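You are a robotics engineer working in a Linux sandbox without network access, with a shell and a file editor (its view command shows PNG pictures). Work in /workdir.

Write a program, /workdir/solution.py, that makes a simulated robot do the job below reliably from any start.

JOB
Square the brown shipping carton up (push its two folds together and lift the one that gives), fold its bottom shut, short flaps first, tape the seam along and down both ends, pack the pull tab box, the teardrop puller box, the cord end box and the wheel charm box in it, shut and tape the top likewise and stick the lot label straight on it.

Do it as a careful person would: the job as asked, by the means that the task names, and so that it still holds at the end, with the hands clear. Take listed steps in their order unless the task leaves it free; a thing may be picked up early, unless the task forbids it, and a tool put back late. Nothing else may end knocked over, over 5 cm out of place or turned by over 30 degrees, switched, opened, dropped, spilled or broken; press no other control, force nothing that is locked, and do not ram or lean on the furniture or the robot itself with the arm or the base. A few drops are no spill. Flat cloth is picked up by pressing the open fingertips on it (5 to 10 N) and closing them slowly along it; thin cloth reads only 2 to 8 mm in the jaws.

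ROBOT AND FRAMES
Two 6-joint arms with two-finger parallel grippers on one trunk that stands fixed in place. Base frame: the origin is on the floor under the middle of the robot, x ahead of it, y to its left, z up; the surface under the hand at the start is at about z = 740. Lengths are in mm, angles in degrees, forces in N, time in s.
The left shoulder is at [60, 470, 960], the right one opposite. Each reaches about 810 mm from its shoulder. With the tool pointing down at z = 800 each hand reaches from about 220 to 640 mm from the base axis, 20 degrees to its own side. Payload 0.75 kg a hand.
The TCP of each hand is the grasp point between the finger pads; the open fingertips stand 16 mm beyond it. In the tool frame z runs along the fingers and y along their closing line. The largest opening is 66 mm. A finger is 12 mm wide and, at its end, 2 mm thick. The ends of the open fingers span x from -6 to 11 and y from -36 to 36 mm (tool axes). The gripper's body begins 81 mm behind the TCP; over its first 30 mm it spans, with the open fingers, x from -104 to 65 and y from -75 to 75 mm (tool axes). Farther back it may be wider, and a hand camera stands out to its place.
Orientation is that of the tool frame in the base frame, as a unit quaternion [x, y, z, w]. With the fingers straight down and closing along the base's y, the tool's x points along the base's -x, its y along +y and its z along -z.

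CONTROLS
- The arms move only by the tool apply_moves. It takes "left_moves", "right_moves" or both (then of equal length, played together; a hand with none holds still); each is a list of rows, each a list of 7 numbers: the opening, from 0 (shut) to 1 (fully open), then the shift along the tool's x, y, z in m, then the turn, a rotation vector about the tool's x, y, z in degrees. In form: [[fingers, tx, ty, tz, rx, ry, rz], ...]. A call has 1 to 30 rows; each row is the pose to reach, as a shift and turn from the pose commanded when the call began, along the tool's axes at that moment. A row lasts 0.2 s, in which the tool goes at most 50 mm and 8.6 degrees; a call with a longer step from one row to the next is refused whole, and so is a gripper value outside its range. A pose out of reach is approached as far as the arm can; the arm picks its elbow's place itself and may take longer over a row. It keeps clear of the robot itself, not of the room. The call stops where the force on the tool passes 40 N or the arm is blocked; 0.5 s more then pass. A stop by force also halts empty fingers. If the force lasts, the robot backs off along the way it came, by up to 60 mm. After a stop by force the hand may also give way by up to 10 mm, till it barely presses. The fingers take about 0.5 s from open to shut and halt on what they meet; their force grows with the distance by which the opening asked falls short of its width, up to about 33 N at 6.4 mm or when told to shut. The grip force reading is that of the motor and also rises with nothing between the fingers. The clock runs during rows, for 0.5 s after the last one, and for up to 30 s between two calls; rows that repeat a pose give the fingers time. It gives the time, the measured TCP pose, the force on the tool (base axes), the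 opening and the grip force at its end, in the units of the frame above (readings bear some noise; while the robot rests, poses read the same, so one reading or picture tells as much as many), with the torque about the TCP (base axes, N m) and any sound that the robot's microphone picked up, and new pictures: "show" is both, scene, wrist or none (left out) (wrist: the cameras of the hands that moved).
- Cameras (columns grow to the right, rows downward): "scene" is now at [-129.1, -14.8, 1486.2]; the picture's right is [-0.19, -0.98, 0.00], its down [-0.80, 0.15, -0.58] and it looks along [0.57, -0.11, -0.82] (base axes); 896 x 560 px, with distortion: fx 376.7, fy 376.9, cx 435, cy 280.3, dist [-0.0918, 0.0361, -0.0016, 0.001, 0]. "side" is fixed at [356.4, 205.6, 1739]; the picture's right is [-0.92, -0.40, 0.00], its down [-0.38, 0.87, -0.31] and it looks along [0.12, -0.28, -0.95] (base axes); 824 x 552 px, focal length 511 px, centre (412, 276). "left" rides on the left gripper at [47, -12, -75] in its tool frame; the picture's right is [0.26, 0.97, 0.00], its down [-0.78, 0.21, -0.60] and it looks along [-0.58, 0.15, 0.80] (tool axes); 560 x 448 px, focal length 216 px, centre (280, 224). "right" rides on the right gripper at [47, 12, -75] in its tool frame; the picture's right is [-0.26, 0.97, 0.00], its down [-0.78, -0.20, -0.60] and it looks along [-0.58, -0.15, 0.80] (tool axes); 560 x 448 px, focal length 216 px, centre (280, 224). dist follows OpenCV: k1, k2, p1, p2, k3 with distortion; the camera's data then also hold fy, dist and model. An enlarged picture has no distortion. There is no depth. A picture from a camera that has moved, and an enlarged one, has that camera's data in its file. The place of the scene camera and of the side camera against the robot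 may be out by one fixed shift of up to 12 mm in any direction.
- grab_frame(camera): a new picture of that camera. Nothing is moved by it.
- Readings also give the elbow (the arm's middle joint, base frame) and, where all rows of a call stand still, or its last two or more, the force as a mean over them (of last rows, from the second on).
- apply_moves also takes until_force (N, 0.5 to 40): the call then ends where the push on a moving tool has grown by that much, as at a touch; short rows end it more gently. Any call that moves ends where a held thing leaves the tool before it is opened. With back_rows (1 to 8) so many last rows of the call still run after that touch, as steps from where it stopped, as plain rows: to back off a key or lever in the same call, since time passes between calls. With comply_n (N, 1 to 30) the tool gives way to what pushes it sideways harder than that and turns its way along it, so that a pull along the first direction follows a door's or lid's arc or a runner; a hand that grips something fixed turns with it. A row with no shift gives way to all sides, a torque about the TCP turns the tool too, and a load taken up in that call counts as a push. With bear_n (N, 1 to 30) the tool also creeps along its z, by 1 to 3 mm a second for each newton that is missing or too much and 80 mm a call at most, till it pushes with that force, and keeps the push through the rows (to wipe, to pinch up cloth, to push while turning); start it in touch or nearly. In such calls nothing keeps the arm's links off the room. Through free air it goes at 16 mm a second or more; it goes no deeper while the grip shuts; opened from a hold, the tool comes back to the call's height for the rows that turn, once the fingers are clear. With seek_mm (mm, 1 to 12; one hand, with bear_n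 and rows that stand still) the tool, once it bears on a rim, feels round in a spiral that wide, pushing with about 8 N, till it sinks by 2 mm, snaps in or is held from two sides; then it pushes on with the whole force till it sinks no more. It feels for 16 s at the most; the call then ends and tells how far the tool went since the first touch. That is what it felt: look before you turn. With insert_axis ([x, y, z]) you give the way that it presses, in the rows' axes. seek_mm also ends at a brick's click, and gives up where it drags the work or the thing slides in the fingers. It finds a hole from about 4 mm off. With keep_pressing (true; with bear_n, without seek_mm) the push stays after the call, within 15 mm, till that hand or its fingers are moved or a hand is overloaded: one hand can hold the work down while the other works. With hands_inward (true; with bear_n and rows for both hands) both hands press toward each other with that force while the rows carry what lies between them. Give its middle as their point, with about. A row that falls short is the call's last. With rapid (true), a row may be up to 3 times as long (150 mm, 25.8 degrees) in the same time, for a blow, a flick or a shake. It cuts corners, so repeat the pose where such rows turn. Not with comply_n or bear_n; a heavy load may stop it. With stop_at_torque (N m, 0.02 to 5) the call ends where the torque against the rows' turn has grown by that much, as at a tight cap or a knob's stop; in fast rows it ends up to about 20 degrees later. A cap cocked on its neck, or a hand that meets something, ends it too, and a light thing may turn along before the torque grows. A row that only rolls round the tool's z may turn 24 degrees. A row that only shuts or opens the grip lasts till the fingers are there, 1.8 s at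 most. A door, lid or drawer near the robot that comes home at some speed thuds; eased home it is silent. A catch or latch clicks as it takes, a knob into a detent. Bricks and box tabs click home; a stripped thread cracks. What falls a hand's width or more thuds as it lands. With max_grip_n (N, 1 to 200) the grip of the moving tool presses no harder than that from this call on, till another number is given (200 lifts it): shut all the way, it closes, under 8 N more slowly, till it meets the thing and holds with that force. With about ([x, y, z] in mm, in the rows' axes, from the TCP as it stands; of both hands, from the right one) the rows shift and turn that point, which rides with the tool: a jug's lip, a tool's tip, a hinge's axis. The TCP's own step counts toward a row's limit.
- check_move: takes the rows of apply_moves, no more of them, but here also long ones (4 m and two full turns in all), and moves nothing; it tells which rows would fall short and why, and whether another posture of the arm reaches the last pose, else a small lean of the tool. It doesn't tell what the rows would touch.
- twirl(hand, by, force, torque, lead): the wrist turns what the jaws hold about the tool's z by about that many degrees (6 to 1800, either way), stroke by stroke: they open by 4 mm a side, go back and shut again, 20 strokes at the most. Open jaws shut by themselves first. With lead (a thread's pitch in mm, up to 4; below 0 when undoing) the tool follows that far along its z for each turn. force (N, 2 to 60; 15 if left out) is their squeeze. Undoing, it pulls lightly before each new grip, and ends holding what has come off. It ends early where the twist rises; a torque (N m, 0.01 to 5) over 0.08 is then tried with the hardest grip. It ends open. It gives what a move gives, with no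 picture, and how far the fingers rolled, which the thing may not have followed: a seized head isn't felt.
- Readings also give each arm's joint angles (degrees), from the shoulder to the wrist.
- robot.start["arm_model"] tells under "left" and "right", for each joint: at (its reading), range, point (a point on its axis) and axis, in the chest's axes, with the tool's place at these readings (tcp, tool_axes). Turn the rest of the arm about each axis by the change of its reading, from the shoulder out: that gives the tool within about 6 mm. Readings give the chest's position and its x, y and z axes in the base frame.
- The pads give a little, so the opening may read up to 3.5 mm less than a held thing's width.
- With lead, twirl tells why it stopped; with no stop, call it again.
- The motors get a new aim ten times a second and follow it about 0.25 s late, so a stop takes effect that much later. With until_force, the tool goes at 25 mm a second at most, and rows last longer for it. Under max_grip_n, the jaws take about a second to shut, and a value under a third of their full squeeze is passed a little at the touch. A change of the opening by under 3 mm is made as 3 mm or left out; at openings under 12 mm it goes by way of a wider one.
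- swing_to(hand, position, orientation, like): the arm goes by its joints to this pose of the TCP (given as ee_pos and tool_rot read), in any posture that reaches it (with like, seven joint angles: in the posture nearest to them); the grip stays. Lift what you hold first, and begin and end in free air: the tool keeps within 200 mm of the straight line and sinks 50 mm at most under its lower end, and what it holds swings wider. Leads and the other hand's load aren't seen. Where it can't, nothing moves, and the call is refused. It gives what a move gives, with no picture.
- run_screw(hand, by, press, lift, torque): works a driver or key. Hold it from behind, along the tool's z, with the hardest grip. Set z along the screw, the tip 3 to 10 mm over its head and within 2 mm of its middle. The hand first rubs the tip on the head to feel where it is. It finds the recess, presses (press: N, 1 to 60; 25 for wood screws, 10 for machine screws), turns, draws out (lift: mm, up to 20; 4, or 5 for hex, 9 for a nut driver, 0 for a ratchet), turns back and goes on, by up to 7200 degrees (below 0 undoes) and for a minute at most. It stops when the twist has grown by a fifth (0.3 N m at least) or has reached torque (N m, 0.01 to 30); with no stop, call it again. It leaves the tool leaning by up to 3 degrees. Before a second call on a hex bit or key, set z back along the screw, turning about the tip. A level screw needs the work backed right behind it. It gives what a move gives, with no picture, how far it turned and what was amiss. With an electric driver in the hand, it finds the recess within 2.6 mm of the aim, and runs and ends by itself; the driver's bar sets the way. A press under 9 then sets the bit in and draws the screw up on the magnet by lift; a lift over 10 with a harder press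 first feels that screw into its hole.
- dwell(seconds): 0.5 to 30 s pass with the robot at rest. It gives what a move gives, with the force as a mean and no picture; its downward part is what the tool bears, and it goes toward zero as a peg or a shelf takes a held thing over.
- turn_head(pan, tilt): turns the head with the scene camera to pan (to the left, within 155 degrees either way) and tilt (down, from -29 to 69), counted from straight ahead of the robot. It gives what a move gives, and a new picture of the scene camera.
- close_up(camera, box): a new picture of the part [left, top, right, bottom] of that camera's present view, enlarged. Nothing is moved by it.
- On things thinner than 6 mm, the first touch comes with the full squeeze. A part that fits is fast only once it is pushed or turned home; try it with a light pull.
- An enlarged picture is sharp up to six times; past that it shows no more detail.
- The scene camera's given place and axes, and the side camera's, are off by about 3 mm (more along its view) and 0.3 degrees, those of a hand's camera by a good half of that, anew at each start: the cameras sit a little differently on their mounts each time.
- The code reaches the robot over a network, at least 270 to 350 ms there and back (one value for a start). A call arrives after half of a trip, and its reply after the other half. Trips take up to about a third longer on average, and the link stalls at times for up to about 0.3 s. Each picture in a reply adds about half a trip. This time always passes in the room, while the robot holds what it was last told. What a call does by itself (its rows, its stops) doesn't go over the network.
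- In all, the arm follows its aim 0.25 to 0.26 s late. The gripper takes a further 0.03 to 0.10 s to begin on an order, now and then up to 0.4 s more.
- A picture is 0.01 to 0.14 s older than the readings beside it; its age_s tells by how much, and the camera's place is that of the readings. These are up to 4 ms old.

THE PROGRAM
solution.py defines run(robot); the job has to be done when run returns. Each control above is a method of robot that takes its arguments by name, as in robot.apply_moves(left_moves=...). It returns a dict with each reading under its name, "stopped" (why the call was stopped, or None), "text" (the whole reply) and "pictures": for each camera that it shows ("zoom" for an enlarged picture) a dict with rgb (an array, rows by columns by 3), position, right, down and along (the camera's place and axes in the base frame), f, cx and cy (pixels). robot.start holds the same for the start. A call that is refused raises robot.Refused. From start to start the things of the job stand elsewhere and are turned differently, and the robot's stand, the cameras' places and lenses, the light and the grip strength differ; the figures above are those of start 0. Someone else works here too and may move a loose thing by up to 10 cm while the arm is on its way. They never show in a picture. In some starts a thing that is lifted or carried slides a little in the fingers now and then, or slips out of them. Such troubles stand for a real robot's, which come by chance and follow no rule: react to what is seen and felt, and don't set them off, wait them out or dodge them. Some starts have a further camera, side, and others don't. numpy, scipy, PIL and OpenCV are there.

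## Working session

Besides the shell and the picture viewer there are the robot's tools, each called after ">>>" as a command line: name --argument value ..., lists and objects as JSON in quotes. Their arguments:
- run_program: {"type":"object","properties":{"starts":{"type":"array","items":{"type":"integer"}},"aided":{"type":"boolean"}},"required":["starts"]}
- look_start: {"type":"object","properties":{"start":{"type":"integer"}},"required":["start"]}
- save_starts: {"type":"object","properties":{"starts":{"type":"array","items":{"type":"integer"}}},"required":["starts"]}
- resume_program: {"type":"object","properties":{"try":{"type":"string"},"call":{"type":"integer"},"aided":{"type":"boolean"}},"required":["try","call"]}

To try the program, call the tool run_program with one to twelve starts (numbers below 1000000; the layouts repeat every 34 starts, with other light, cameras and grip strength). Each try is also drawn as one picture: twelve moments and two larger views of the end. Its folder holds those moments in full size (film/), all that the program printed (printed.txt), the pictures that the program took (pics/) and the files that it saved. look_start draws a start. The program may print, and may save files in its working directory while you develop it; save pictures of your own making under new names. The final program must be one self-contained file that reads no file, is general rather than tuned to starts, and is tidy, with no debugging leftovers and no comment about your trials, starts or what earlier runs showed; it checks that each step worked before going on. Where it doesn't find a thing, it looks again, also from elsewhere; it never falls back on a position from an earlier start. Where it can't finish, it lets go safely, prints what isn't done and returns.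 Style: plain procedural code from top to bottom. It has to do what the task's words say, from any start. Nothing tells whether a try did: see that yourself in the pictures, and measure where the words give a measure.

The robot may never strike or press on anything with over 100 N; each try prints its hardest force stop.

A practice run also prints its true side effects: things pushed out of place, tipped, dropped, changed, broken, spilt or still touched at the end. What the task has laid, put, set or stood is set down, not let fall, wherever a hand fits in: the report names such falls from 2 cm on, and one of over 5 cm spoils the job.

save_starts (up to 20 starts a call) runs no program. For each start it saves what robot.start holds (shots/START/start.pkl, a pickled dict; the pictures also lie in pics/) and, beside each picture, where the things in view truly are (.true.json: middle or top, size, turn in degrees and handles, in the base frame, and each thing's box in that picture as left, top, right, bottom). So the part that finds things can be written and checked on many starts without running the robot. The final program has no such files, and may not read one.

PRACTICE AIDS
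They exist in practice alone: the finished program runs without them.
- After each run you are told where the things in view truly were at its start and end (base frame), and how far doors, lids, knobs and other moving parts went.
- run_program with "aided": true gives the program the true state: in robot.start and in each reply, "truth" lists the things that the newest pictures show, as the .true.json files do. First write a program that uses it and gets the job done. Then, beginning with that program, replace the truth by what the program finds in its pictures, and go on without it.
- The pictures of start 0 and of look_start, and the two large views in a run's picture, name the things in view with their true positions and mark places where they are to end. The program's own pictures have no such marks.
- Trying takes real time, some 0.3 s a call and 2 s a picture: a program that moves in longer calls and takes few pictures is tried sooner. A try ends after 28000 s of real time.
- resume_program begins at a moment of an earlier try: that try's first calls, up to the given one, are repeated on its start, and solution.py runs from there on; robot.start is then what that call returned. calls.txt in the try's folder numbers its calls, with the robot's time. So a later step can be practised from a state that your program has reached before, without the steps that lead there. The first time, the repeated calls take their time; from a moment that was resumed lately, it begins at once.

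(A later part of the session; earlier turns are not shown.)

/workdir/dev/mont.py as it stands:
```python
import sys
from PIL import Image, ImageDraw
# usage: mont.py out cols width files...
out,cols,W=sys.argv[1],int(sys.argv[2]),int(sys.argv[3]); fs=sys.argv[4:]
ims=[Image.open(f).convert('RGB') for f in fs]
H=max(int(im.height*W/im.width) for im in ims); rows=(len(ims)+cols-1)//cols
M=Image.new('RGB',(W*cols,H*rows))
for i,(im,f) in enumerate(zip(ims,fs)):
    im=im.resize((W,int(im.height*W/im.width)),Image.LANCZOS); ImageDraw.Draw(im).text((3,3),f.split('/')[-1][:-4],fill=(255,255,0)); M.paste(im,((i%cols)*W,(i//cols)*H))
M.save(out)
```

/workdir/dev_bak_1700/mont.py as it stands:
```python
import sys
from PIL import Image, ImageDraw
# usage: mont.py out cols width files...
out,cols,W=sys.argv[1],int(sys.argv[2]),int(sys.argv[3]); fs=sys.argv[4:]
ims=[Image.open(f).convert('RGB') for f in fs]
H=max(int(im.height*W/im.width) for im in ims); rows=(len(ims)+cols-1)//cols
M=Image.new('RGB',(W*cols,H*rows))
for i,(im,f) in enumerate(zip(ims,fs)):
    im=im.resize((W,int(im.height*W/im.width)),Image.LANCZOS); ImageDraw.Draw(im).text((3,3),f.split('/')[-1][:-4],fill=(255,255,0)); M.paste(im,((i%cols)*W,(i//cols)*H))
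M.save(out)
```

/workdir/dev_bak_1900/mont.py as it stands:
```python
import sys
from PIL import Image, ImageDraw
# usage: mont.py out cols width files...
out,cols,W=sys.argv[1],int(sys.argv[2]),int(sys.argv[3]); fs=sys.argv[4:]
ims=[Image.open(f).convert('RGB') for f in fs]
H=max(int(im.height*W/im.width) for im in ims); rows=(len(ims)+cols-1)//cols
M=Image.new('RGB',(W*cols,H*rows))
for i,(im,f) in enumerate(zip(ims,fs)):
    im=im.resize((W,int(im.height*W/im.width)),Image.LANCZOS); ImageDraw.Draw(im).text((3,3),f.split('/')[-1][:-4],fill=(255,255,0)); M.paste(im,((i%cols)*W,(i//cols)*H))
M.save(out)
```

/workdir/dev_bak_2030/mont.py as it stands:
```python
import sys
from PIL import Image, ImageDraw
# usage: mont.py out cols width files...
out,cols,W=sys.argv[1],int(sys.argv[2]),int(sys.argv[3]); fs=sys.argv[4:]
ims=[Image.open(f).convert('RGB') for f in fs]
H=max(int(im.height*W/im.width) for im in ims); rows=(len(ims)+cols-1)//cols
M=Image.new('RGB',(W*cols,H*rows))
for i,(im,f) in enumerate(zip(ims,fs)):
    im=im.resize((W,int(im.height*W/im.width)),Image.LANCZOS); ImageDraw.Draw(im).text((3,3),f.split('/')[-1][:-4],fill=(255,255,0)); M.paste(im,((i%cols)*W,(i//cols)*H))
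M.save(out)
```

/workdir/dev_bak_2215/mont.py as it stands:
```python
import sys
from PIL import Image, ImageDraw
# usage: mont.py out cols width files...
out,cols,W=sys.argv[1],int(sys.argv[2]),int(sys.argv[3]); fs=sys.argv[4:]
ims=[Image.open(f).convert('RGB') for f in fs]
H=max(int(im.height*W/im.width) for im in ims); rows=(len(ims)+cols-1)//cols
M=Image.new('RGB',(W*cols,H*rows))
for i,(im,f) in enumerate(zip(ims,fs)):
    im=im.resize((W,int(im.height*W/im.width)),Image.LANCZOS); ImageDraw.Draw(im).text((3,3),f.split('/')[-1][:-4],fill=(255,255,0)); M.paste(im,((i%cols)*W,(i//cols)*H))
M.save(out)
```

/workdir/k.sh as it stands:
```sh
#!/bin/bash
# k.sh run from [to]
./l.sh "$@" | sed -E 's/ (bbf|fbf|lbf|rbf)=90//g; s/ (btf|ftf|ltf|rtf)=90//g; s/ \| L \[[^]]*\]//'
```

```bash
cd /workdir && CUT=150 ./k.sh 105_start96 gunb | grep -vE "wall-|^s[0-9]|^near|^far-[13]|heard: rip(, rip)*$|^half|^edge|^over|skew" | cut -c1-150; python3 dev/mont.py v/a.png 3 600 $(ls runs/105_start92/film/* | tail -3) $(ls runs/105_start96/film/* | tail -3) $(ls runs/105_start98/film/* | tail -3)
```

```text
[613] -- gunb
clasped t=639 d [1.7 8. 863. ] yaw 4.1 tilt 1 lbf=89 rbf=92 R [1.7 1.1 3.4] 
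shifted t=641 d [3.6 8.5] yaw 4.0 tilt 1 lbf=89 rbf=92 R [4.1 1.4 3.9] 
down t=643 d [2. 11.3] yaw 3.8 btf=2 lbf=89 rbf=92 R [2.6 3.7 6.3] 
shut t=670 d [2.1 0.8] yaw -1.5 tilt 1 rbf=92 R [0.8 -0.8 -1.7] 
[670] gapes 101.3 100.0
[692] gun true roller [-186.5 -31.5 -18.7] rot [0.4 -6.3 0.6] seen [-179.1 -32.2 -26.9]
[698] gun19 [-4.7 -0.9 -3.5 -0.6 -6.7 0.1] share 0.68
[698] gun true roller [-186.7 -32.7 -17.4] rot [1.5 -5.8 0.5] seen [-185. -33.5 -19.6]
[707] gun21 [-9.4 -1.1 -6. -0.8 -4.3 -0.2] share 0.58
[707] gun true roller [-191.9 -34.9 -10.6] rot [0.1 -2.8 0.7] seen [-190.3 -32.6 -14.5]
gun t=716 d [1.3 0.5] yaw -1.4 tilt 1 rbf=92 R [-0.5 1.9 2.8] roller [-140.4 -0.6 856.1] a 93
[744] gun22 [-13.9 -1. -6.3 -0.6 -3.3 -1.1] share 0.65
[744] gun true roller [-198.3 -31.6 -5.9] rot [-1.5 -1.7 -0.2] seen [-195.5 -29.7 -11.7]
beyond t=782 d [0.5 0.6] yaw -1.3 tilt 1 rbf=92 R [-0.4 0.8 0.5] roller [134.4 -1.2 894.7] a 36
Trying again, as an end wall was not felt.
 >> heard: snap
[807] gun23 [-13.3 -1. -7.4 -0.8 -3.6 0. ] share 0.80
[807] gun true roller [-200.7 -36.3 -9.1] rot [0.2 -3.4 1.4] seen [-194.3 -33.3 -13.4]
clasped t=858 d [2.1 12.3] yaw 5.2 tilt 1 rbf=92 R [1. 1.6 2.5] 
shifted t=860 d [2.9 11.5 871. ] yaw 5.3 tilt 1 rbf=92 R [1.8 0.7 2.4] 
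down t=863 d [2.8 14.] yaw 5.1 btf=2 rbf=92 R [2.6 2.5 5.7] 
shut t=889 d [-0.5 -1.4] yaw -1.3 rbf=92 R [-0.5 -1.6 -0.1] 
[889] gapes 101.0 100.0
[912] gun true roller [-184.9 -30.6 -23.5] rot [0.4 -8.3 0.2] seen [-179.1 -32.2 -26.9]
[919] gun29 [-0.1 -1.1 -4.5 -0.9 -7.1 -0.2] share 0.80
[919] gun true roller [-183.9 -33.3 -21.5] rot [1.4 -7.5 0.7] seen [-180.4 -32.8 -21.8]
[927] gun31 [-0.6 -1. -4.3 -0.7 -7.2 -0.4] share 0.74
[927] gun true roller [-184.3 -31.8 -21.1] rot [1.4 -6.6 -0.2] seen [-181. -32.1 -22.1]
 >> right hand out of reach, approached as far as the arm can: row 5 (row 5: joint 4 at its end (1 is at the shoulder); short by 17.0 mm and 6.0 degre
Trying again, as a pose was out of reach.
 >> stopped in row 15 (right hand): the held thing left the tool
Setting down was held up, as the tape gun slipped out of the hand.
 >> stopped in row 5 (right hand): the force on the tool passed its limit at 47 N 
TROUBLE Trouble('stopped in row 5 (right hand): the force on the tool passed its limit at 47 N 
Stopped, as stopped in row 5 (right hand): the force on the tool passed its limit at 47 N 
```

View /workdir/v/a.png

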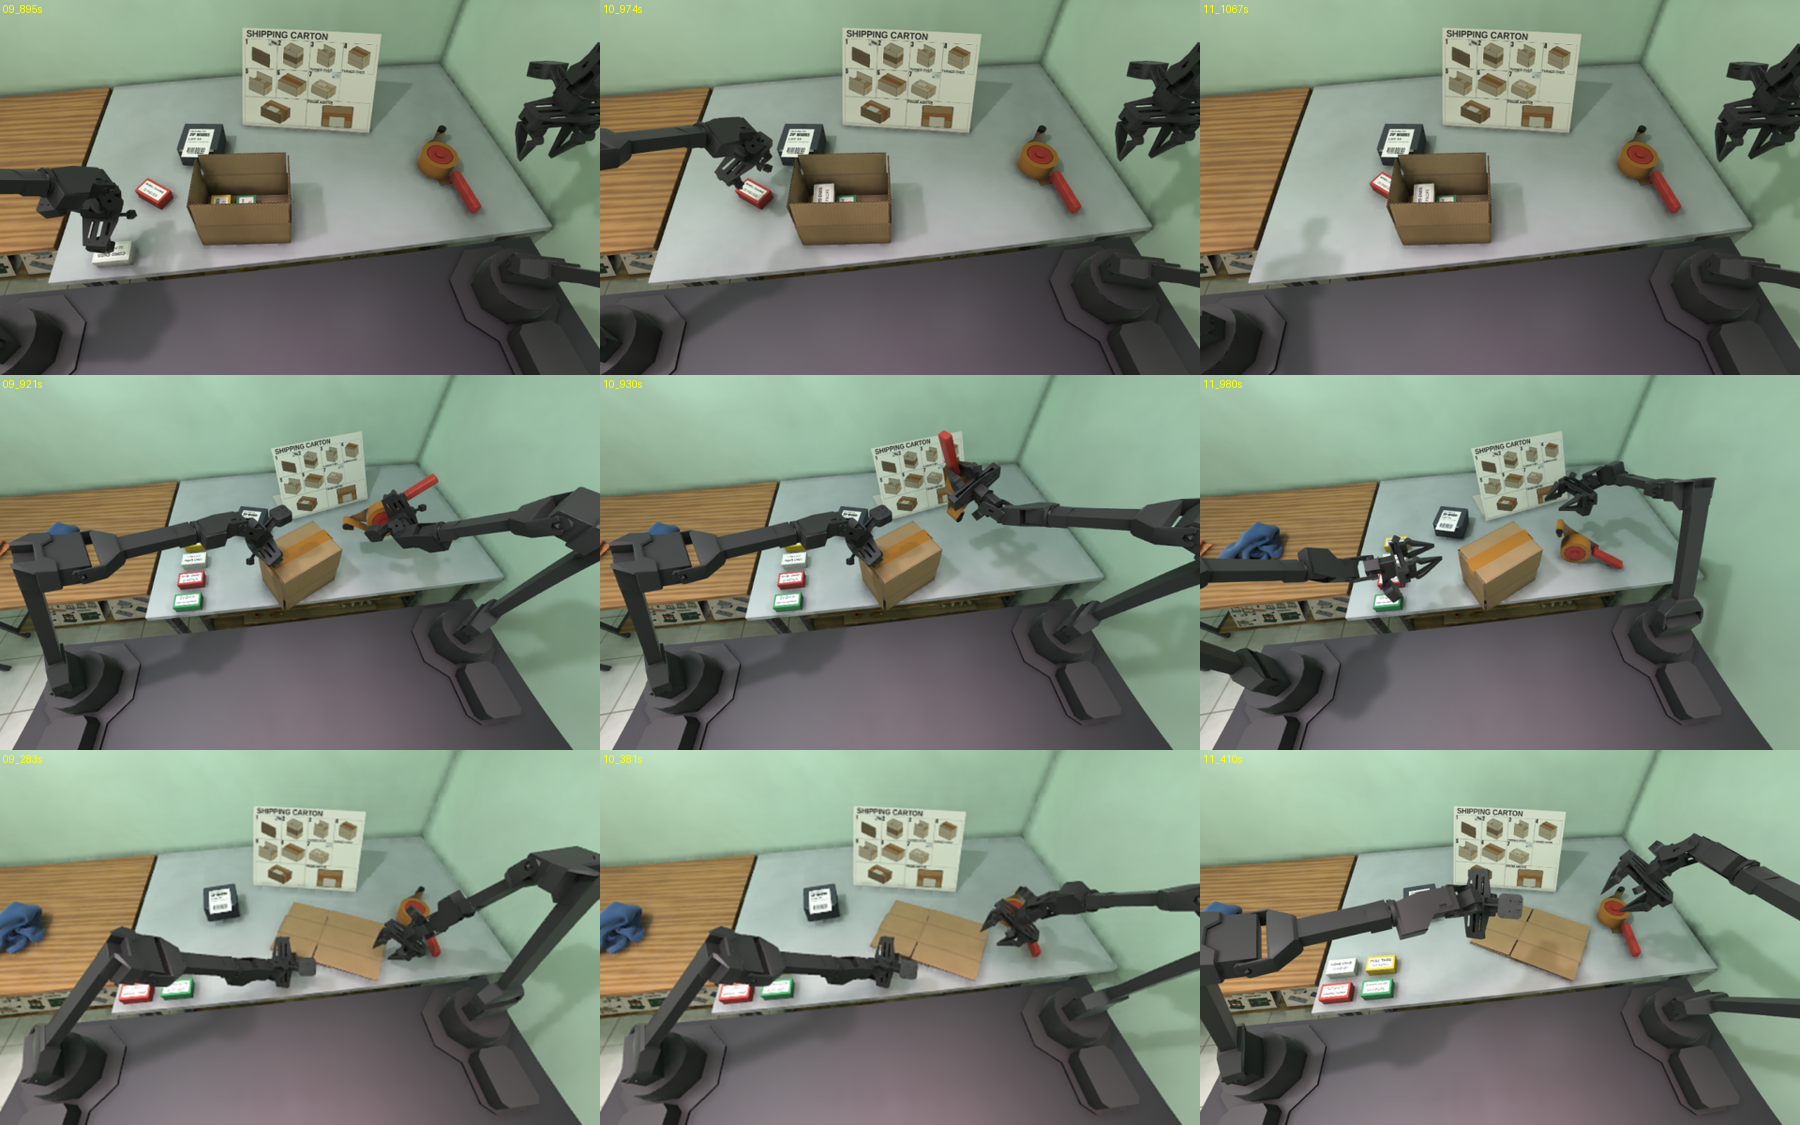

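```bash
cd /workdir; wc -l dev/*.py | tail -30; cat b.sh; cat k.sh; cat r.sh
```

```text
     9 dev/t17.py
     7 dev/t18.py
    16 dev/t19.py
    14 dev/t2.py
    11 dev/t20.py
     9 dev/t21.py
    10 dev/t22.py
    13 dev/t23.py
    19 dev/t24.py
    14 dev/t25.py
    19 dev/t26.py
    19 dev/t27.py
    23 dev/t3.py
    11 dev/t4.py
    14 dev/t5.py
    21 dev/t6.py
    23 dev/t7.py
    14 dev/t8.py
    12 dev/t9.py
    20 dev/tail.py
     7 dev/tp.py
   172 dev/vision.py
   119 dev/vision0.py
    30 dev/win.py
    19 dev/win2.py
    18 dev/win3.py
    20 dev/win4.py
    19 dev/win5.py
    15 dev/x1.py
  4636 total
#!/bin/bash
# b.sh files... : build solution.py from core + dbg + given dev files
cd /workdir; f=""; for x in "$@"; do f="$f dev/$x.py"; done; cat dev/core.py dev/dbg.py $f > solution.py; python3 -m py_compile solution.py
#!/bin/bash
# k.sh run from [to]
./l.sh "$@" | sed -E 's/ (bbf|fbf|lbf|rbf)=90//g; s/ (btf|ftf|ltf|rtf)=90//g; s/ \| L \[[^]]*\]//'
#!/bin/bash
# r.sh [UNTIL=stage] run:mark ... : build solution.py for resumes at these marks; prints the call numbers
cd /workdir
python3 - "$@" > dev/_state.py <<'P'
import sys,glob,json
S=[]
for a in sys.argv[1:]:
    if '=' in a: print('%s=%r'%tuple(a.split('='))); continue
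    run,mk=a.split(':'); d=sorted(glob.glob(f'/workdir/runs/{run}*'),key=len)[0]
    L=[l for l in open(d+'/marks.txt') if l.split()[0]==mk][-1]; st=json.loads(L.split(' ',1)[1]); S.append(st)
    print(d.split('/')[-1],[l.strip() for l in open(d+'/calls.txt') if 'dwell' in l and abs(float(l.split()[1])-st['time'])<.6],file=sys.stderr)
print('STATES=%r'%S)
P
./b.sh _state vision find steps prep main tail
```

```bash
cd /workdir; cat dev/steps.py | sed -n 1,520p
```

```text
# ---------------------------------------------------------------- folding

HALF_LENGTH = 114
FLAPS = {'left': ((-70.5, 70.5), (108, 112)), 'right': ((-70.5, 70.5), (-112, -108)),
         'near': ((-77.5, -73.5), (-107.5, 107.5)), 'far': ((73.5, 77.5), (-107.5, 107.5))}
BOTTOM, TOP = 909, 836
TIP = vec(2.5, 0, 16)
PAD = vec(2.5, 0, 6)
SLACK = np.zeros(3)
SHUT_JAWS = [to(g=0), to(), to(), to()]
carton = {}


def stand_at(pose):
    """Notes where the carton stands: s runs along its seam to the left, c across it away from the robot."""
    c, s, _ = rz(pose[2]).T
    carton.update(pose=vec(pose), centre=vec(pose[0], pose[1], 0), yaw=pose[2], s=s, c=c)
    return s, c


def standing(shape):
    """The standing carton and its upright flaps: shape is its pose and the angle by which it is out of square."""
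    top = carton['top']
    body = np.vstack([block((-77.5, 77.5), (-107.5, 107.5), (741, top - 1)), block((-70.5, 70.5), (-112, 112), (741, top - 1)),
                      block((-77.5, 77.5), (-111, 111), (top - 92, top - 4))])
    parts = [body] + [block(*FLAPS[name], (top - 4, top + 72)) for name in FLAPS if name not in carton['bent']]
    return [at(shape, part + np.outer(part[:, 0], [0, sind(shape[3]), 0])) for part in parts]


def locate():
    """Looks where the standing carton is now."""
    return stand_at(see_carton(standing, [40, 40, 15, 4], np.r_[carton['pose'], 0])[:3])


def on(s, c, z):
    return carton['centre'] + s * carton['s'] + c * carton['c'] + z * UP


def leaning(toward, by, closing):
    """Tool orientation for fingers that point down and, by that angle, toward a level direction."""
    return axes(toward * sind(by) - UP * cosd(by), closing)


def short_flap_arc(end, hinge, angle, off=0):
    """The place for a fingertip that pushes a short flap (end: 1 left, -1 right) which stands at that angle."""
    r = 62 - angle / 6
    return on(end * (111 - r * sind(angle) + (7 + off) * cosd(angle)), 0, hinge + r * cosd(angle) + (7 + off) * sind(angle))


def pinch_flap(name, pinch):
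    """Pinches a flap with the right hand, trying also to either side of where it should stand. Gives its angle."""
    for angle in (carton['bent'].get(name, 0) + off for off in (0, 25, -25)):
        go('right', [to(*pinch(angle, 45), .65), to(*pinch(angle, 20)), to(*pinch(angle))] + SHUT_JAWS)
        if arm['right']['width'] > .8:
            return angle
        go('right', [to(g=.65), to(), to(*pinch(angle, 45))])
    raise Trouble(f'the {name} flap was not gripped')


def bend_right_flap(goal):
    """Bends the right flap in a pinch, which does not shear the carton, and draws the carton to the goal by it."""
    def pinch(angle, back=0):
        Q, R = rot(-carton['c'] * angle), leaning(carton['c'], 25, carton['s'])
        return on(-111, -10, carton['top'] - 6) + Q @ (67 * UP - back * R[:, 2]), Q @ R

    arm['right']['contact'] = PAD
    go('right', via('right', *pinch(0, 55), .65))
    locate()
    go('right', [to(*pinch(a)) for a in [*range(pinch_flap('right', pinch) + 8, 40, 8), 40, 32, 24]], turn=4)
    was, way, carton['bent']['right'] = carton['pose'], [], 15
    for f in (.25, .5, .75, 1):
        stand_at(between(was, goal, f))
        way.append(to(*pinch(22)))
    go('right', way + [to(), to(g=.35), to(), to(*pinch(22, 45))], step=15, turn=4)
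    check('creased')


def fold_short_flaps():
    """Creases the right flap until it stays down, and leaves the left hand holding the left one down."""
    s, c, hinge, bent = carton['s'], carton['c'], carton['top'] - 6, carton['bent']
    arm['right']['contact'] = arm['left']['contact'] = TIP
    move(via('left', on(175, 0, hinge + 70), leaning(-s, 28, c), 1), via('right', on(-150, 0, hinge + 120), leaning(s, 50, -c), 1))
    s, c = locate()
    if bent['right'] < 50:
        move([to(on(135, 0, hinge - 5)), to(on(120, 0, hinge - 5))],
             [to(short_flap_arc(-1, hinge, 10, 25)), to(short_flap_arc(-1, hinge, 18, 4))], step=20)
        pushes = [(a, 3 * cosd(a) * s) for a in (30, 45, 60, 75, 90)]
        move([to(push=-f / 2) for a, f in pushes],
             [to(short_flap_arc(-1, hinge, a), push=f - 4 * sind(a) * UP) for a, f in pushes] + [to()], step=8)
        check('pushed')
        move([to(push=SLACK), to(aim('left') + 15 * s)], [to(short_flap_arc(-1, hinge, 70, 10), push=SLACK), to(on(-100, 0, hinge + 85))])
        bent['right'] = 50
    move([to(g=0), to(short_flap_arc(1, hinge, 0, 10) + 20 * c)], [to(on(-100, 0, hinge + 85)), to(R=leaning(c, 10, s))])
    for along in (-100, -106, -94):
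        s, c = locate()
        go('right', to(on(along, 0, hinge + 60)))
        settle('right', within=2)
        go('right', [to(on(along, 0, hinge + 20)), to(on(along + 3, 0, hinge - 23)), to()], step=12)
        note('straddle', lag('right'))
        if lag('right')[2] > -14:
            break
        go('right', [to(on(along, 0, hinge + 20)), to(on(along, 0, hinge + 85))], step=20)
    else:
        raise Trouble('the right flap could not be creased')
    go('right', [to(on(-109, 0, hinge - 23), g=14 / 66), to(), to()], step=12)
    check('straddled')
    go('right', [to(g=.5), to(on(-88, 0, hinge - 20), g=.8)], step=8)
    pushes = [(a, 4 * cosd(a) * s) for a in (0, 15, 30, 45, 60, 75, 92)]
    move([to(short_flap_arc(1, hinge, a) + 20 * c, push=-f - 3 * sind(a) * UP) for a, f in pushes] + [to()],
         [to(push=f) for a, f in pushes], step=8)
    check('left pushed')
    bent['left'] = 50
    require(np.linalg.norm(lag('left')) < 20, 'the left flap did not fold')
    go('right', [to(on(-92, 0, hinge - 20), g=1, push=SLACK), to(), to(on(-92, 0, hinge + 95))], step=20)
    check('shorts')


def gapes():
    """Tells whether the hole between the short flaps shows, as it does unless the long ones lie flat."""
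    if DRY: return False
    far, near = (vec([on(s, side * c, carton['top']) for s in range(-32, -4, 3) for c in range(10, 52, 3)]) for side in (1, -1))
    view = look('scene', np.vstack([far, near]))
    dark = sample(view, view['light'], far) < .6 * np.median(sample(view, view['light'], near))
    note('gapes', 100 * np.median(sample(view, view['light'], far)) / np.median(sample(view, view['light'], near)), 100 * sample(view, hue(view, 'card'), far).mean())
    return np.mean(dark | ~sample(view, hue(view, 'card'), far)) > .4


def hold_shut():
    """Presses both long flaps flat under the left fingertips."""
    top = carton['top']
    if not arm['left']['push'].any():
        s, c = locate()
        arm['left']['contact'] = TIP
        go('left', to(vec(*aim('left')[:2], max(aim('left')[2], top + 85))))
        go('left', via('left', on(75, 0, top + 85), leaning(-s, 28, c), 1) + [to(on(75, 0, top + 28), push=-4 * UP)], step=20)
    go('left', [to(on(75, 0, top + 16), g=.7, push=-8 * UP), to(on(75, 0, top + 4), g=.5, push=-15 * UP), to()], step=5)
    check('shut')
    locate()
    require(abs(point('left')[2] - top - 2) < 11 and not gapes(), 'the flaps do not lie flat')


def fold_long_flaps():
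    """Creases the long flaps in a pinch and hands one after the other over to the left fingers, which hold them shut."""
    hinge, bent = carton['top'] - 2, carton['bent']
    arm['right']['contact'], arm['left']['contact'] = PAD, TIP

    def pinch(side, angle, back=0):
        Q, R = rot(-side * carton['s'] * angle), leaning(carton['s'], 58, side * carton['c'])
        return on(-94, side * 75.5, hinge) + Q @ (63 * UP - back * R[:, 2]), Q @ R

    def slide_off(place):
        go('right', [to(*place, .35), to(), to(place[0] - 42 * s + 8 * UP)], step=15)

    near, far = partial(pinch, -1), partial(pinch, 1)
    go('right', via('right', on(-150, -76, hinge + 125), near(0)[1], .65))
    s, c = locate()
    go('right', [to(*near(a)) for a in [*range(pinch_flap('near', near) + 8, 48, 8), 48]], turn=4)
    check('near 48')
    require(np.linalg.norm(lag('right')) < 18, 'the near flap did not fold')
    bent['near'] = 42
    off_flap = [to(on(100, 20, hinge + 28), push=SLACK), to(on(165, 0, hinge + 85))]
    go('left', off_flap if arm['left']['push'].any() else via('left', on(165, 0, hinge + 85), leaning(-s, 28, c), 0))
    go('right', [to(*near(a)) for a in (56, 64, 72, 76)], turn=4.5)
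    go('left', [to(on(80, -32, hinge + 70), leaning(-s, 28, c)), to(on(75, -32, hinge + 22), push=-2 * UP), to()], step=15)
    check('near 76')
    slide_off(near(68))
    check('near off')
    go('left', [to(on(75, -30, hinge + 6), push=-11 * UP), to(), to(push=-8 * UP)], step=5)
    check('near')
    go('right', via('right', on(-145, 60, hinge + 110), far(0)[1], .65))
    s, c = locate()
    go('right', [to(*far(a)) for a in [*range(pinch_flap('far', far) + 8, 72, 8), 72]], turn=4)
    check('far')
    bent['far'] = 42
    require(np.linalg.norm(lag('right')) < 18, 'the far flap did not fold')
    go('left', [to(on(75, -34, hinge + 22), push=SLACK), to(on(75, -38, hinge + 45)), to(on(75, -30, hinge + 68))], step=12)
    check('lifted')
    go('left', [to(on(75, -16, hinge + 68), g=1), to(), to(), to(on(75, -9, hinge + 46)), to(on(75, 0, hinge + 28), push=-4 * UP)], step=12)
    check('both')
    slide_off(far(62))
    go('right', to(aim('right') - 55 * s + 42 * UP))
    check('out')
    hold_shut()


def shut_flaps(goal):
    """Folds the flaps that are still to be folded, the short ones first."""
    if 'right' not in carton['bent']:
        bend_right_flap(goal)
    if 'near' not in carton['bent']:
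        fold_short_flaps()
    fold_long_flaps()


# ---------------------------------------------------------------- taping

GRIP_ON_GUN, ROLLER_ON_GUN = vec(-42, -18.3, 774), vec(141.5, -50.5, 769)
GUN_RIM = disc(37.5, 9, 53.5, [TABLE])
MIDDLE = vec(2.5, 0, 0)
AS_GRIPPED = vec(0, 0, 0, 0, -10, 0)
gun = {}


def in_hand(points, slip):
    """Points of the gun in the right tool's frame, when the gun has slipped by this shift and turn in the jaws."""
    return (points - GRIP_ON_GUN) @ DOWN @ rot(slip[3:]).T + MIDDLE + slip[:3]


def see_gun_in_hand():
    """Looks how the gun has slipped in the right hand, and gives the distance by which that moves its roller."""
    a = arm['right']

    def parts_at(slip):
        return [in_hand(part, slip) @ a['facing'].T + a['at'] for part in (GUN_HUB, GUN_HANDLE)]

    guesses = [AS_GRIPPED + [0, 0, 0, 0, pivot, 0] for pivot in (-8, 0, 12, 24, 36)]
    view = look('right', parts_at(np.zeros(6))[0], 90)
    view['light'][cover(view, [block((-150, -25), (27, 120), (-24, -14)) @ a['facing'].T + a['at']])] = 0
    edge = rim(view, hue(view, 'pink'), [part for guess in guesses for part in parts_at(guess)])
    if len(edge) < 60:
        return np.inf
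    found = [fit(lambda x: gaps(view, edge, parts_at(x)), guess, [6, .7, 2, 1, 20, 1]) for guess in guesses]
    gun['slip'] = max(found, key=lambda slip: (abs(slip[4]) < 50) * np.sum(np.abs(gaps(view, edge, parts_at(slip))) < 1.5))
    noteview('gun', view, hue(view, 'pink'), parts_at(gun['slip']), gun['slip'], np.mean(np.abs(gaps(view, edge, parts_at(gun['slip']))) < 1.5))
    gun_report()
    return np.linalg.norm(in_hand(ROLLER_ON_GUN, gun['slip']) - in_hand(ROLLER_ON_GUN, AS_GRIPPED))


def gun_leaning(by):
    """Tool orientation in which the gun's handle leads along the seam, raised by that angle."""
    return rz(gun['skew']) @ axes(carton['c'], UP * cosd(by) - carton['s'] * sind(by)) @ rot(gun['slip'][3:]).T


def skew_gun():
    """Sets the gun as little askew to the seam as the forearm's range allows at the carton's right end."""
    a = arm['right']
    for gun['skew'] in range(0, -6, -1):
        R = gun_leaning(92)
        q, _ = inverse('right', on(-150, 0, carton['top'] - 20) - R @ a['contact'], R, a['q'])
        if abs(q[3] - a['offset'][3]) < 170:
            break
    note('skew', gun['skew'], q[3], a['offset'][3])


def draw_gun_near():
    """Drags the gun by its handle to where the hand can get upright over it, if it lies farther off."""
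    a = arm['right']
    pose = find('tape gun')
    handle = at(pose, GRIP_ON_GUN - [20, 0, 0])
    outward = vec(*(at(pose, GRIP_ON_GUN) - a['shoulder'])[:2], 0)
    too_far = np.linalg.norm(outward) - 520
    if too_far > 35:
        R = rot(min(too_far / 3.5, 35) * np.cross(unit(outward), UP)) @ rz(pose[2]) @ DOWN
        near = handle - too_far * unit(outward)
        go('right', via('right', handle - 90 * R[:, 2], R, 1) + [to(handle - 40 * R[:, 2])])
        settle('right', within=2)
        go('right', [to(handle), to(g=.3), to(), to(), to(near), to(g=1), to(), to(), to(near + 70 * UP)], step=10)
        rest('right')


def grip_gun():
    """Grips the gun's handle next to the roll and gives the gun's pose."""
    a = arm['right']
    a['contact'], gun['slip'] = MIDDLE, AS_GRIPPED.copy()
    draw_gun_near()
    pose = hover('tape gun', 'right', lambda pose: (at(pose, GRIP_ON_GUN) + 70 * UP, rz(pose[2]) @ DOWN))
    grip, R = gun_raised(pose, 0)[:2]
    go('right', to(grip + 28 * UP, R))
    settle('right')
    go('right', [to(grip)] + SHUT_JAWS, step=10)
    require(18 < a['width'] < 26, 'the tape gun was not gripped')
    a.update(holds='tape gun', load=2.6, load_at=vec(-70, 25, 0))
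    return pose


def gun_raised(pose, f, lift=0):
    """The way point at which the gun from that pose is rolled onto its rim, f of the way to where it can be lifted."""
    turn = rz(between(pose[2], 30, f)) @ rx(-62 * f)
    height = TABLE + lift - ((GUN_RIM - GRIP_ON_GUN) @ turn.T)[:, 2].min()
    return to(vec(*between(at(pose, GRIP_ON_GUN)[:2], (385, -490), f), height), turn @ DOWN @ rot(gun['slip'][3:]).T)


def gun_aloft():
    return to(vec(450, -420, 1020), rz(75) @ ry(45) @ rx(-78) @ DOWN)


def gun_over(x):
    """The way point at which the hand carries the gun over the seam, clear of the carton."""
    R = rz(-4 * (x < 0)) @ axes(carton['c'] + .08 * UP, UP * cosd(66) - carton['s'] * sind(66))
    return to(on(x, 0, carton['top'] + 222), R, push=SLACK)


def move_gun(place):
    """Moves the gun to that place, barely off the table, unless it lies there already."""
    if moved(find('tape gun'), place) > 25:
        pose = grip_gun()
        go('right', [gun_raised(pose, 0, 12), gun_raised(place, 0, 12)], step=15)
        put_gun_down(place)
        rest('right')
        require(moved(find('tape gun'), place) < 25, 'the tape gun is not in its place')


def take_gun():
    """Flat, the gun would pivot in the jaws; so it is rolled onto its rim before it is lifted."""
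    pose = grip_gun()
    go('right', [gun_raised(pose, f) for f in np.linspace(.125, 1, 8)], step=15, turn=4)
    gun_report()
    go('right', [gun_raised(pose, 1, 60), gun_aloft()], step=20, turn=5)
    require(see_gun_in_hand() < 35, 'the tape gun slipped in the hand')


def put_gun_down(pose):
    a = arm['right']
    a['contact'] = MIDDLE
    if aim('right')[2] > 900 or aim('right')[2] > 850 and aim('right')[1] > -370:
        x = (aim('right') - carton['centre']) @ carton['s']
        if x > -250:
            go('right', [gun_over(min(x, 200)), gun_over(-172)], step=25, turn=5)
        go('right', gun_aloft(), step=25, turn=5)
        see_gun_in_hand()
        a['contact'] = in_hand(GRIP_ON_GUN, gun['slip'])
        go('right', gun_raised(pose, 1, 60), step=25, turn=5)
    if a['R'][2, 2] > -.8:
        go('right', [gun_raised(pose, f) for f in np.linspace(1, .125, 8)], step=12, turn=4)
    go('right', [gun_raised(pose, 0), to()], step=8, turn=4)
    a.update(holds=None, load=0.0)
    go('right', [to(), to(g=.8), to(), to(), to(aim('right') + 60 * UP), to(aim('right') + 180 * UP)])
    seen['tape gun'] = pose


def pry(angle):
    """Reckons with the gun as turned by that angle between the jaws, which a push across it pries apart."""
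    gun['slip'][5] = angle
    arm['right']['contact'] = in_hand(ROLLER_ON_GUN, gun['slip'])


def tape_wall(end, lean, heights):
    """Rolls along an end wall (1 left, -1 right), turning the hand toward it until the roller presses hard enough."""
    way, stuck = -end * carton['s'], False
    for z in heights:
        for _ in range(9):
            go('right', [to(on(end * 123, 0, carton['top'] + z), gun_leaning(lean), push=5.5 * way), to()], step=5, turn=2.5)
            stuck |= heard('rip')
            require(np.linalg.norm(np.cross(lag('right'), way)) < 35, 'the tape gun was held up')
            missing = -lag('right') @ way / give('right', way) - (.3 if z == heights[0] else 1.1)
            note(f'wall{z}', '   F', 5.5 + lag('right') @ way / give('right', way), 'w', arm['right']['width'], 'pry', gun['slip'][5])
            if missing < 0 or arm['right']['width'] > 27.5 or z > -8:
                break
            require(abs(gun['slip'][5]) < 24, 'an end wall was not felt')
            pry(gun['slip'][5] + end * np.clip(4 * missing, 2, 5))
        check(f'far{z}' if end > 0 else f'near{z}')
    require(stuck, 'the tape did not stick on an end wall')


def tape_seam():
    """Rolls one strip up the right end, along the seam and down the left end, and cuts it."""
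    s, top = locate()[0], carton['top']

    def roll(x, lean, force):
        return to(on(x, 0, top + 12), gun_leaning(lean), push=force * (.12 * s - UP))

    go('right', gun_over(-172), step=25, turn=5)
    require(see_gun_in_hand() < 45, 'the tape gun slipped in the hand')
    pry(0)
    skew_gun()
    go('right', [to(on(-152, 0, top - 25), gun_leaning(92)), to(on(-140, 0, top - 54))], step=20)
    settle('right')
    check('gun')
    move(to(push=-3 * s - 15 * UP), to(on(-126, 0, top - 50)), step=5)
    tape_wall(-1, 92, (-46, -30, -14, -2))
    pry(0)
    move(to(push=-15 * UP), [to(on(-124, 0, top + 14), gun_leaning(92), push=SLACK), to(on(-120, 0, top + 28)), to(on(-102, 0, top + 28)), to()],
         step=5, turn=3)
    require(see_gun_in_hand() < 45, 'the tape gun slipped in the hand')
    pry(0)
    go('right', [to(on(-99, 0, top + 24), gun_leaning(91)), to()], step=5, turn=3)
    check('over')
    go('right', [to(on(-96, 0, top + 12)), roll(-92, 90, 5.5), to()], step=5)
    check('edge')
    require(lag('right') @ s < 15, 'the tape gun was held up')
    go('right', roll(0, 90, 5.5), step=10)
    require(heard('rip'), 'the tape did not stick on the seam')
    away = rz(site['taping'][2] + 44)[:, 0]
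    go('left', [to(push=SLACK), to(on(85, 15, top + 30)), to(on(88, 56, top + 30), leaning(-away, 58, np.cross(away, UP)), .35),
                to(on(84, 52, top + 4)), to(push=-12 * UP)], step=15)
    check('half')
    gun['skew'] = np.clip(20 - carton['yaw'], 0, 3.5)
    for x, lean, force in ((60, 62, 5), (92, 46, 4.7), (112, 44, 4.5), (124, 44, 4.5), (136, 44, 4.2)):
        go('right', roll(x, lean, force), step=8, turn=4)
        check(f's{x}')
        require(lag('right') @ s < 30, 'the tape gun was held up')
    go('right', [to(on(138, 0, top), gun_leaning(42), push=SLACK), to(on(136, 0, top - 10), gun_leaning(36)), to()], step=5)
    settle('right', within=2)
    check('beyond')
    move(to(push=3 * s - 12 * UP), to(on(126, 0, top - 10)), step=2)
    tape_wall(1, 34, (-11, -30, -52))
    for lean in (45, 52, 58, 65, 72):
        go('right', [to(R=gun_leaning(lean)), to()], turn=3)
        if heard('snap'):
            break
    pry(0)
    move(to(push=-12 * UP), [to(on(126, 0, top - 52), gun_leaning(lean), push=SLACK), to(on(150, 0, top - 35), gun_leaning(65)),
                            to(on(150, -10, top + 50), gun_leaning(75))], step=15, turn=4)
    go('left', [to(push=SLACK), to(aim('left') + 40 * UP + 30 * away), to(on(200, 150, top + 100))])
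    check('taped')


def tape_up(home):
    """Tapes the shut carton where both arms reach, sets the gun down at home and looks at the seam."""
    if gun.get('has cut'):
        move_gun(home)
    else:
        locate()
        off = carton['pose'] - site['taping']
        astray = np.linalg.norm(off[:2]) > 18 or abs(off[2]) > 6
        if astray or not arm['left']['push'].any() or np.linalg.norm(aim('left') - on(75, 0, carton['top'])) > 30:
            let_go(['left'])
            rest(*HANDS)
            if astray:
                shift_carton(site['taping'])
                rest('right')
            hold_shut()
        take_gun()
        tape_seam()
        gun['has cut'] = True
        put_gun_down(home)
    rest(*HANDS)
    locate()
    if not DRY: snap('scene', f"taped{carton['top']}", on(0, 0, carton['top']), 400)
    gun['has cut'] = False
    require(taped_share(carton['top']) > .95, 'the tape does not cover the seam')
    require(ends_taped(), 'the tape does not go down both ends')


def taped_share(top):
    """The share of a seam at that height that shows tape."""
    if DRY: return 1
    seam = vec([on(x, y, top) for x in range(-104, 105, 4) for y in (-8, 8)])
    view = look('scene', seam)
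    note('seam', 100 * sample(view, hue(view, 'orange'), seam).mean())
    return sample(view, hue(view, 'orange'), seam).mean()


def ends_taped():
    """Looks with both hands' cameras whether the tape, browner than the card beside it, goes down the end walls."""
    top, browner = carton['top'], []
    move(*[gaze(h, on(end * 235, -10, top + 85), on(end * 114, 0, top - 25)) for h, end in zip(HANDS, (1, -1))])
    for h, end in zip(HANDS, (1, -1)):
        if DRY: browner = [1]; continue
        view = look(h, vec([on(end * 114, y, top - z) for y in (-70, 70) for z in (0, 90)]), 10)
        view['truth'] = dict(pose=carton['pose'], top=top, end=end)  # dbg
        keepview(f'end{top}{h[0]}{int(latest["time"])}', view)
        for z in range(12, 37, 6):
            lane, beside = (sample(view, view['warm'] + view['red'], [on(end * 113, y + middle, top - z) for y in range(-10, 11, 2)])
                            for middle in (0, 46))
            browner.append(np.median(lane) - np.median(beside))
    note('ends', 100 * vec(browner))
    rest(*HANDS)
    return min(browner) > .12


# ---------------------------------------------------------------- carrying the carton

def clasp(pose, z, roll, gap=1, squeeze=0):
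    """Way points at which the open fingertips of both hands point at the carton's end walls."""
    s, c = stand_at(pose)
    lean = 90 - 12 * cosd(roll)
    return [to(on(end * (HALF_LENGTH + gap), 0, z), rot(-s * roll) @ leaning(-end * s, lean, -end * c), 1, -end * squeeze * s)
            for end in (1, -1)]


def clasped(pose, z, roll):
    return clasp(pose, z, roll, squeeze=10)


def both(legs, **options):
    return move(*map(list, zip(*legs)), **options)


def take_carton(z, roll):
    """Clasps the carton by its end walls; that also turns it back if it stands turned farther than the left wrist goes."""
    locate()
    pose = vec(*carton['pose'][:2], min(carton['pose'][2], 22))
    for h in HANDS:
        arm[h]['contact'] = TIP
    move(*[via(h, *way[:3]) for h, way in zip(HANDS, clasp(pose, 970, roll, 50))])
    both([clasp(pose, z + 30, roll, 25), clasp(pose, z, roll, 14)])
    settle(*HANDS, within=2, tries=2)
    both([clasp(pose, z, roll)] + [clasped(pose, z, roll)] * 2, step=6)
    check('clasped')
    return pose


def leave_carton(pose, z, roll):
    both([clasped(pose, z - 6, roll)] * 2, step=5)
    check('down')
    both([clasp(pose, z - 3, roll), clasp(pose, z + 2, roll, 15)], step=6)
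    both([clasp(pose, z + 40, roll, 30), clasp(pose, 980, roll, 50)])


def turn_over(goal):
    """Lifts the carton between both hands, rolls it half a turn and sets it down at the goal."""
    start = take_carton(838, -15)
    both([clasped(start, 885, -15)] + [clasped(between(start, goal, f), 900, -15) for f in (1 / 3, 2 / 3, 1)], step=15, turn=4)
    check('lifted')
    both([clasped(goal, 900, roll) for roll in (30, 75, 120, 165)], turn=6)
    check('rolled')
    both([clasped(goal, 825, 165)], step=12)
    leave_carton(goal, 811, 165)
    rest(*HANDS)
    locate()
    require(taped_share(BOTTOM) < .5, 'the carton was not turned over')
    carton.update(top=TOP, bent={})
    locate()


def shift_carton(goal):
    """Carries the standing carton to the goal, barely off the table."""
```

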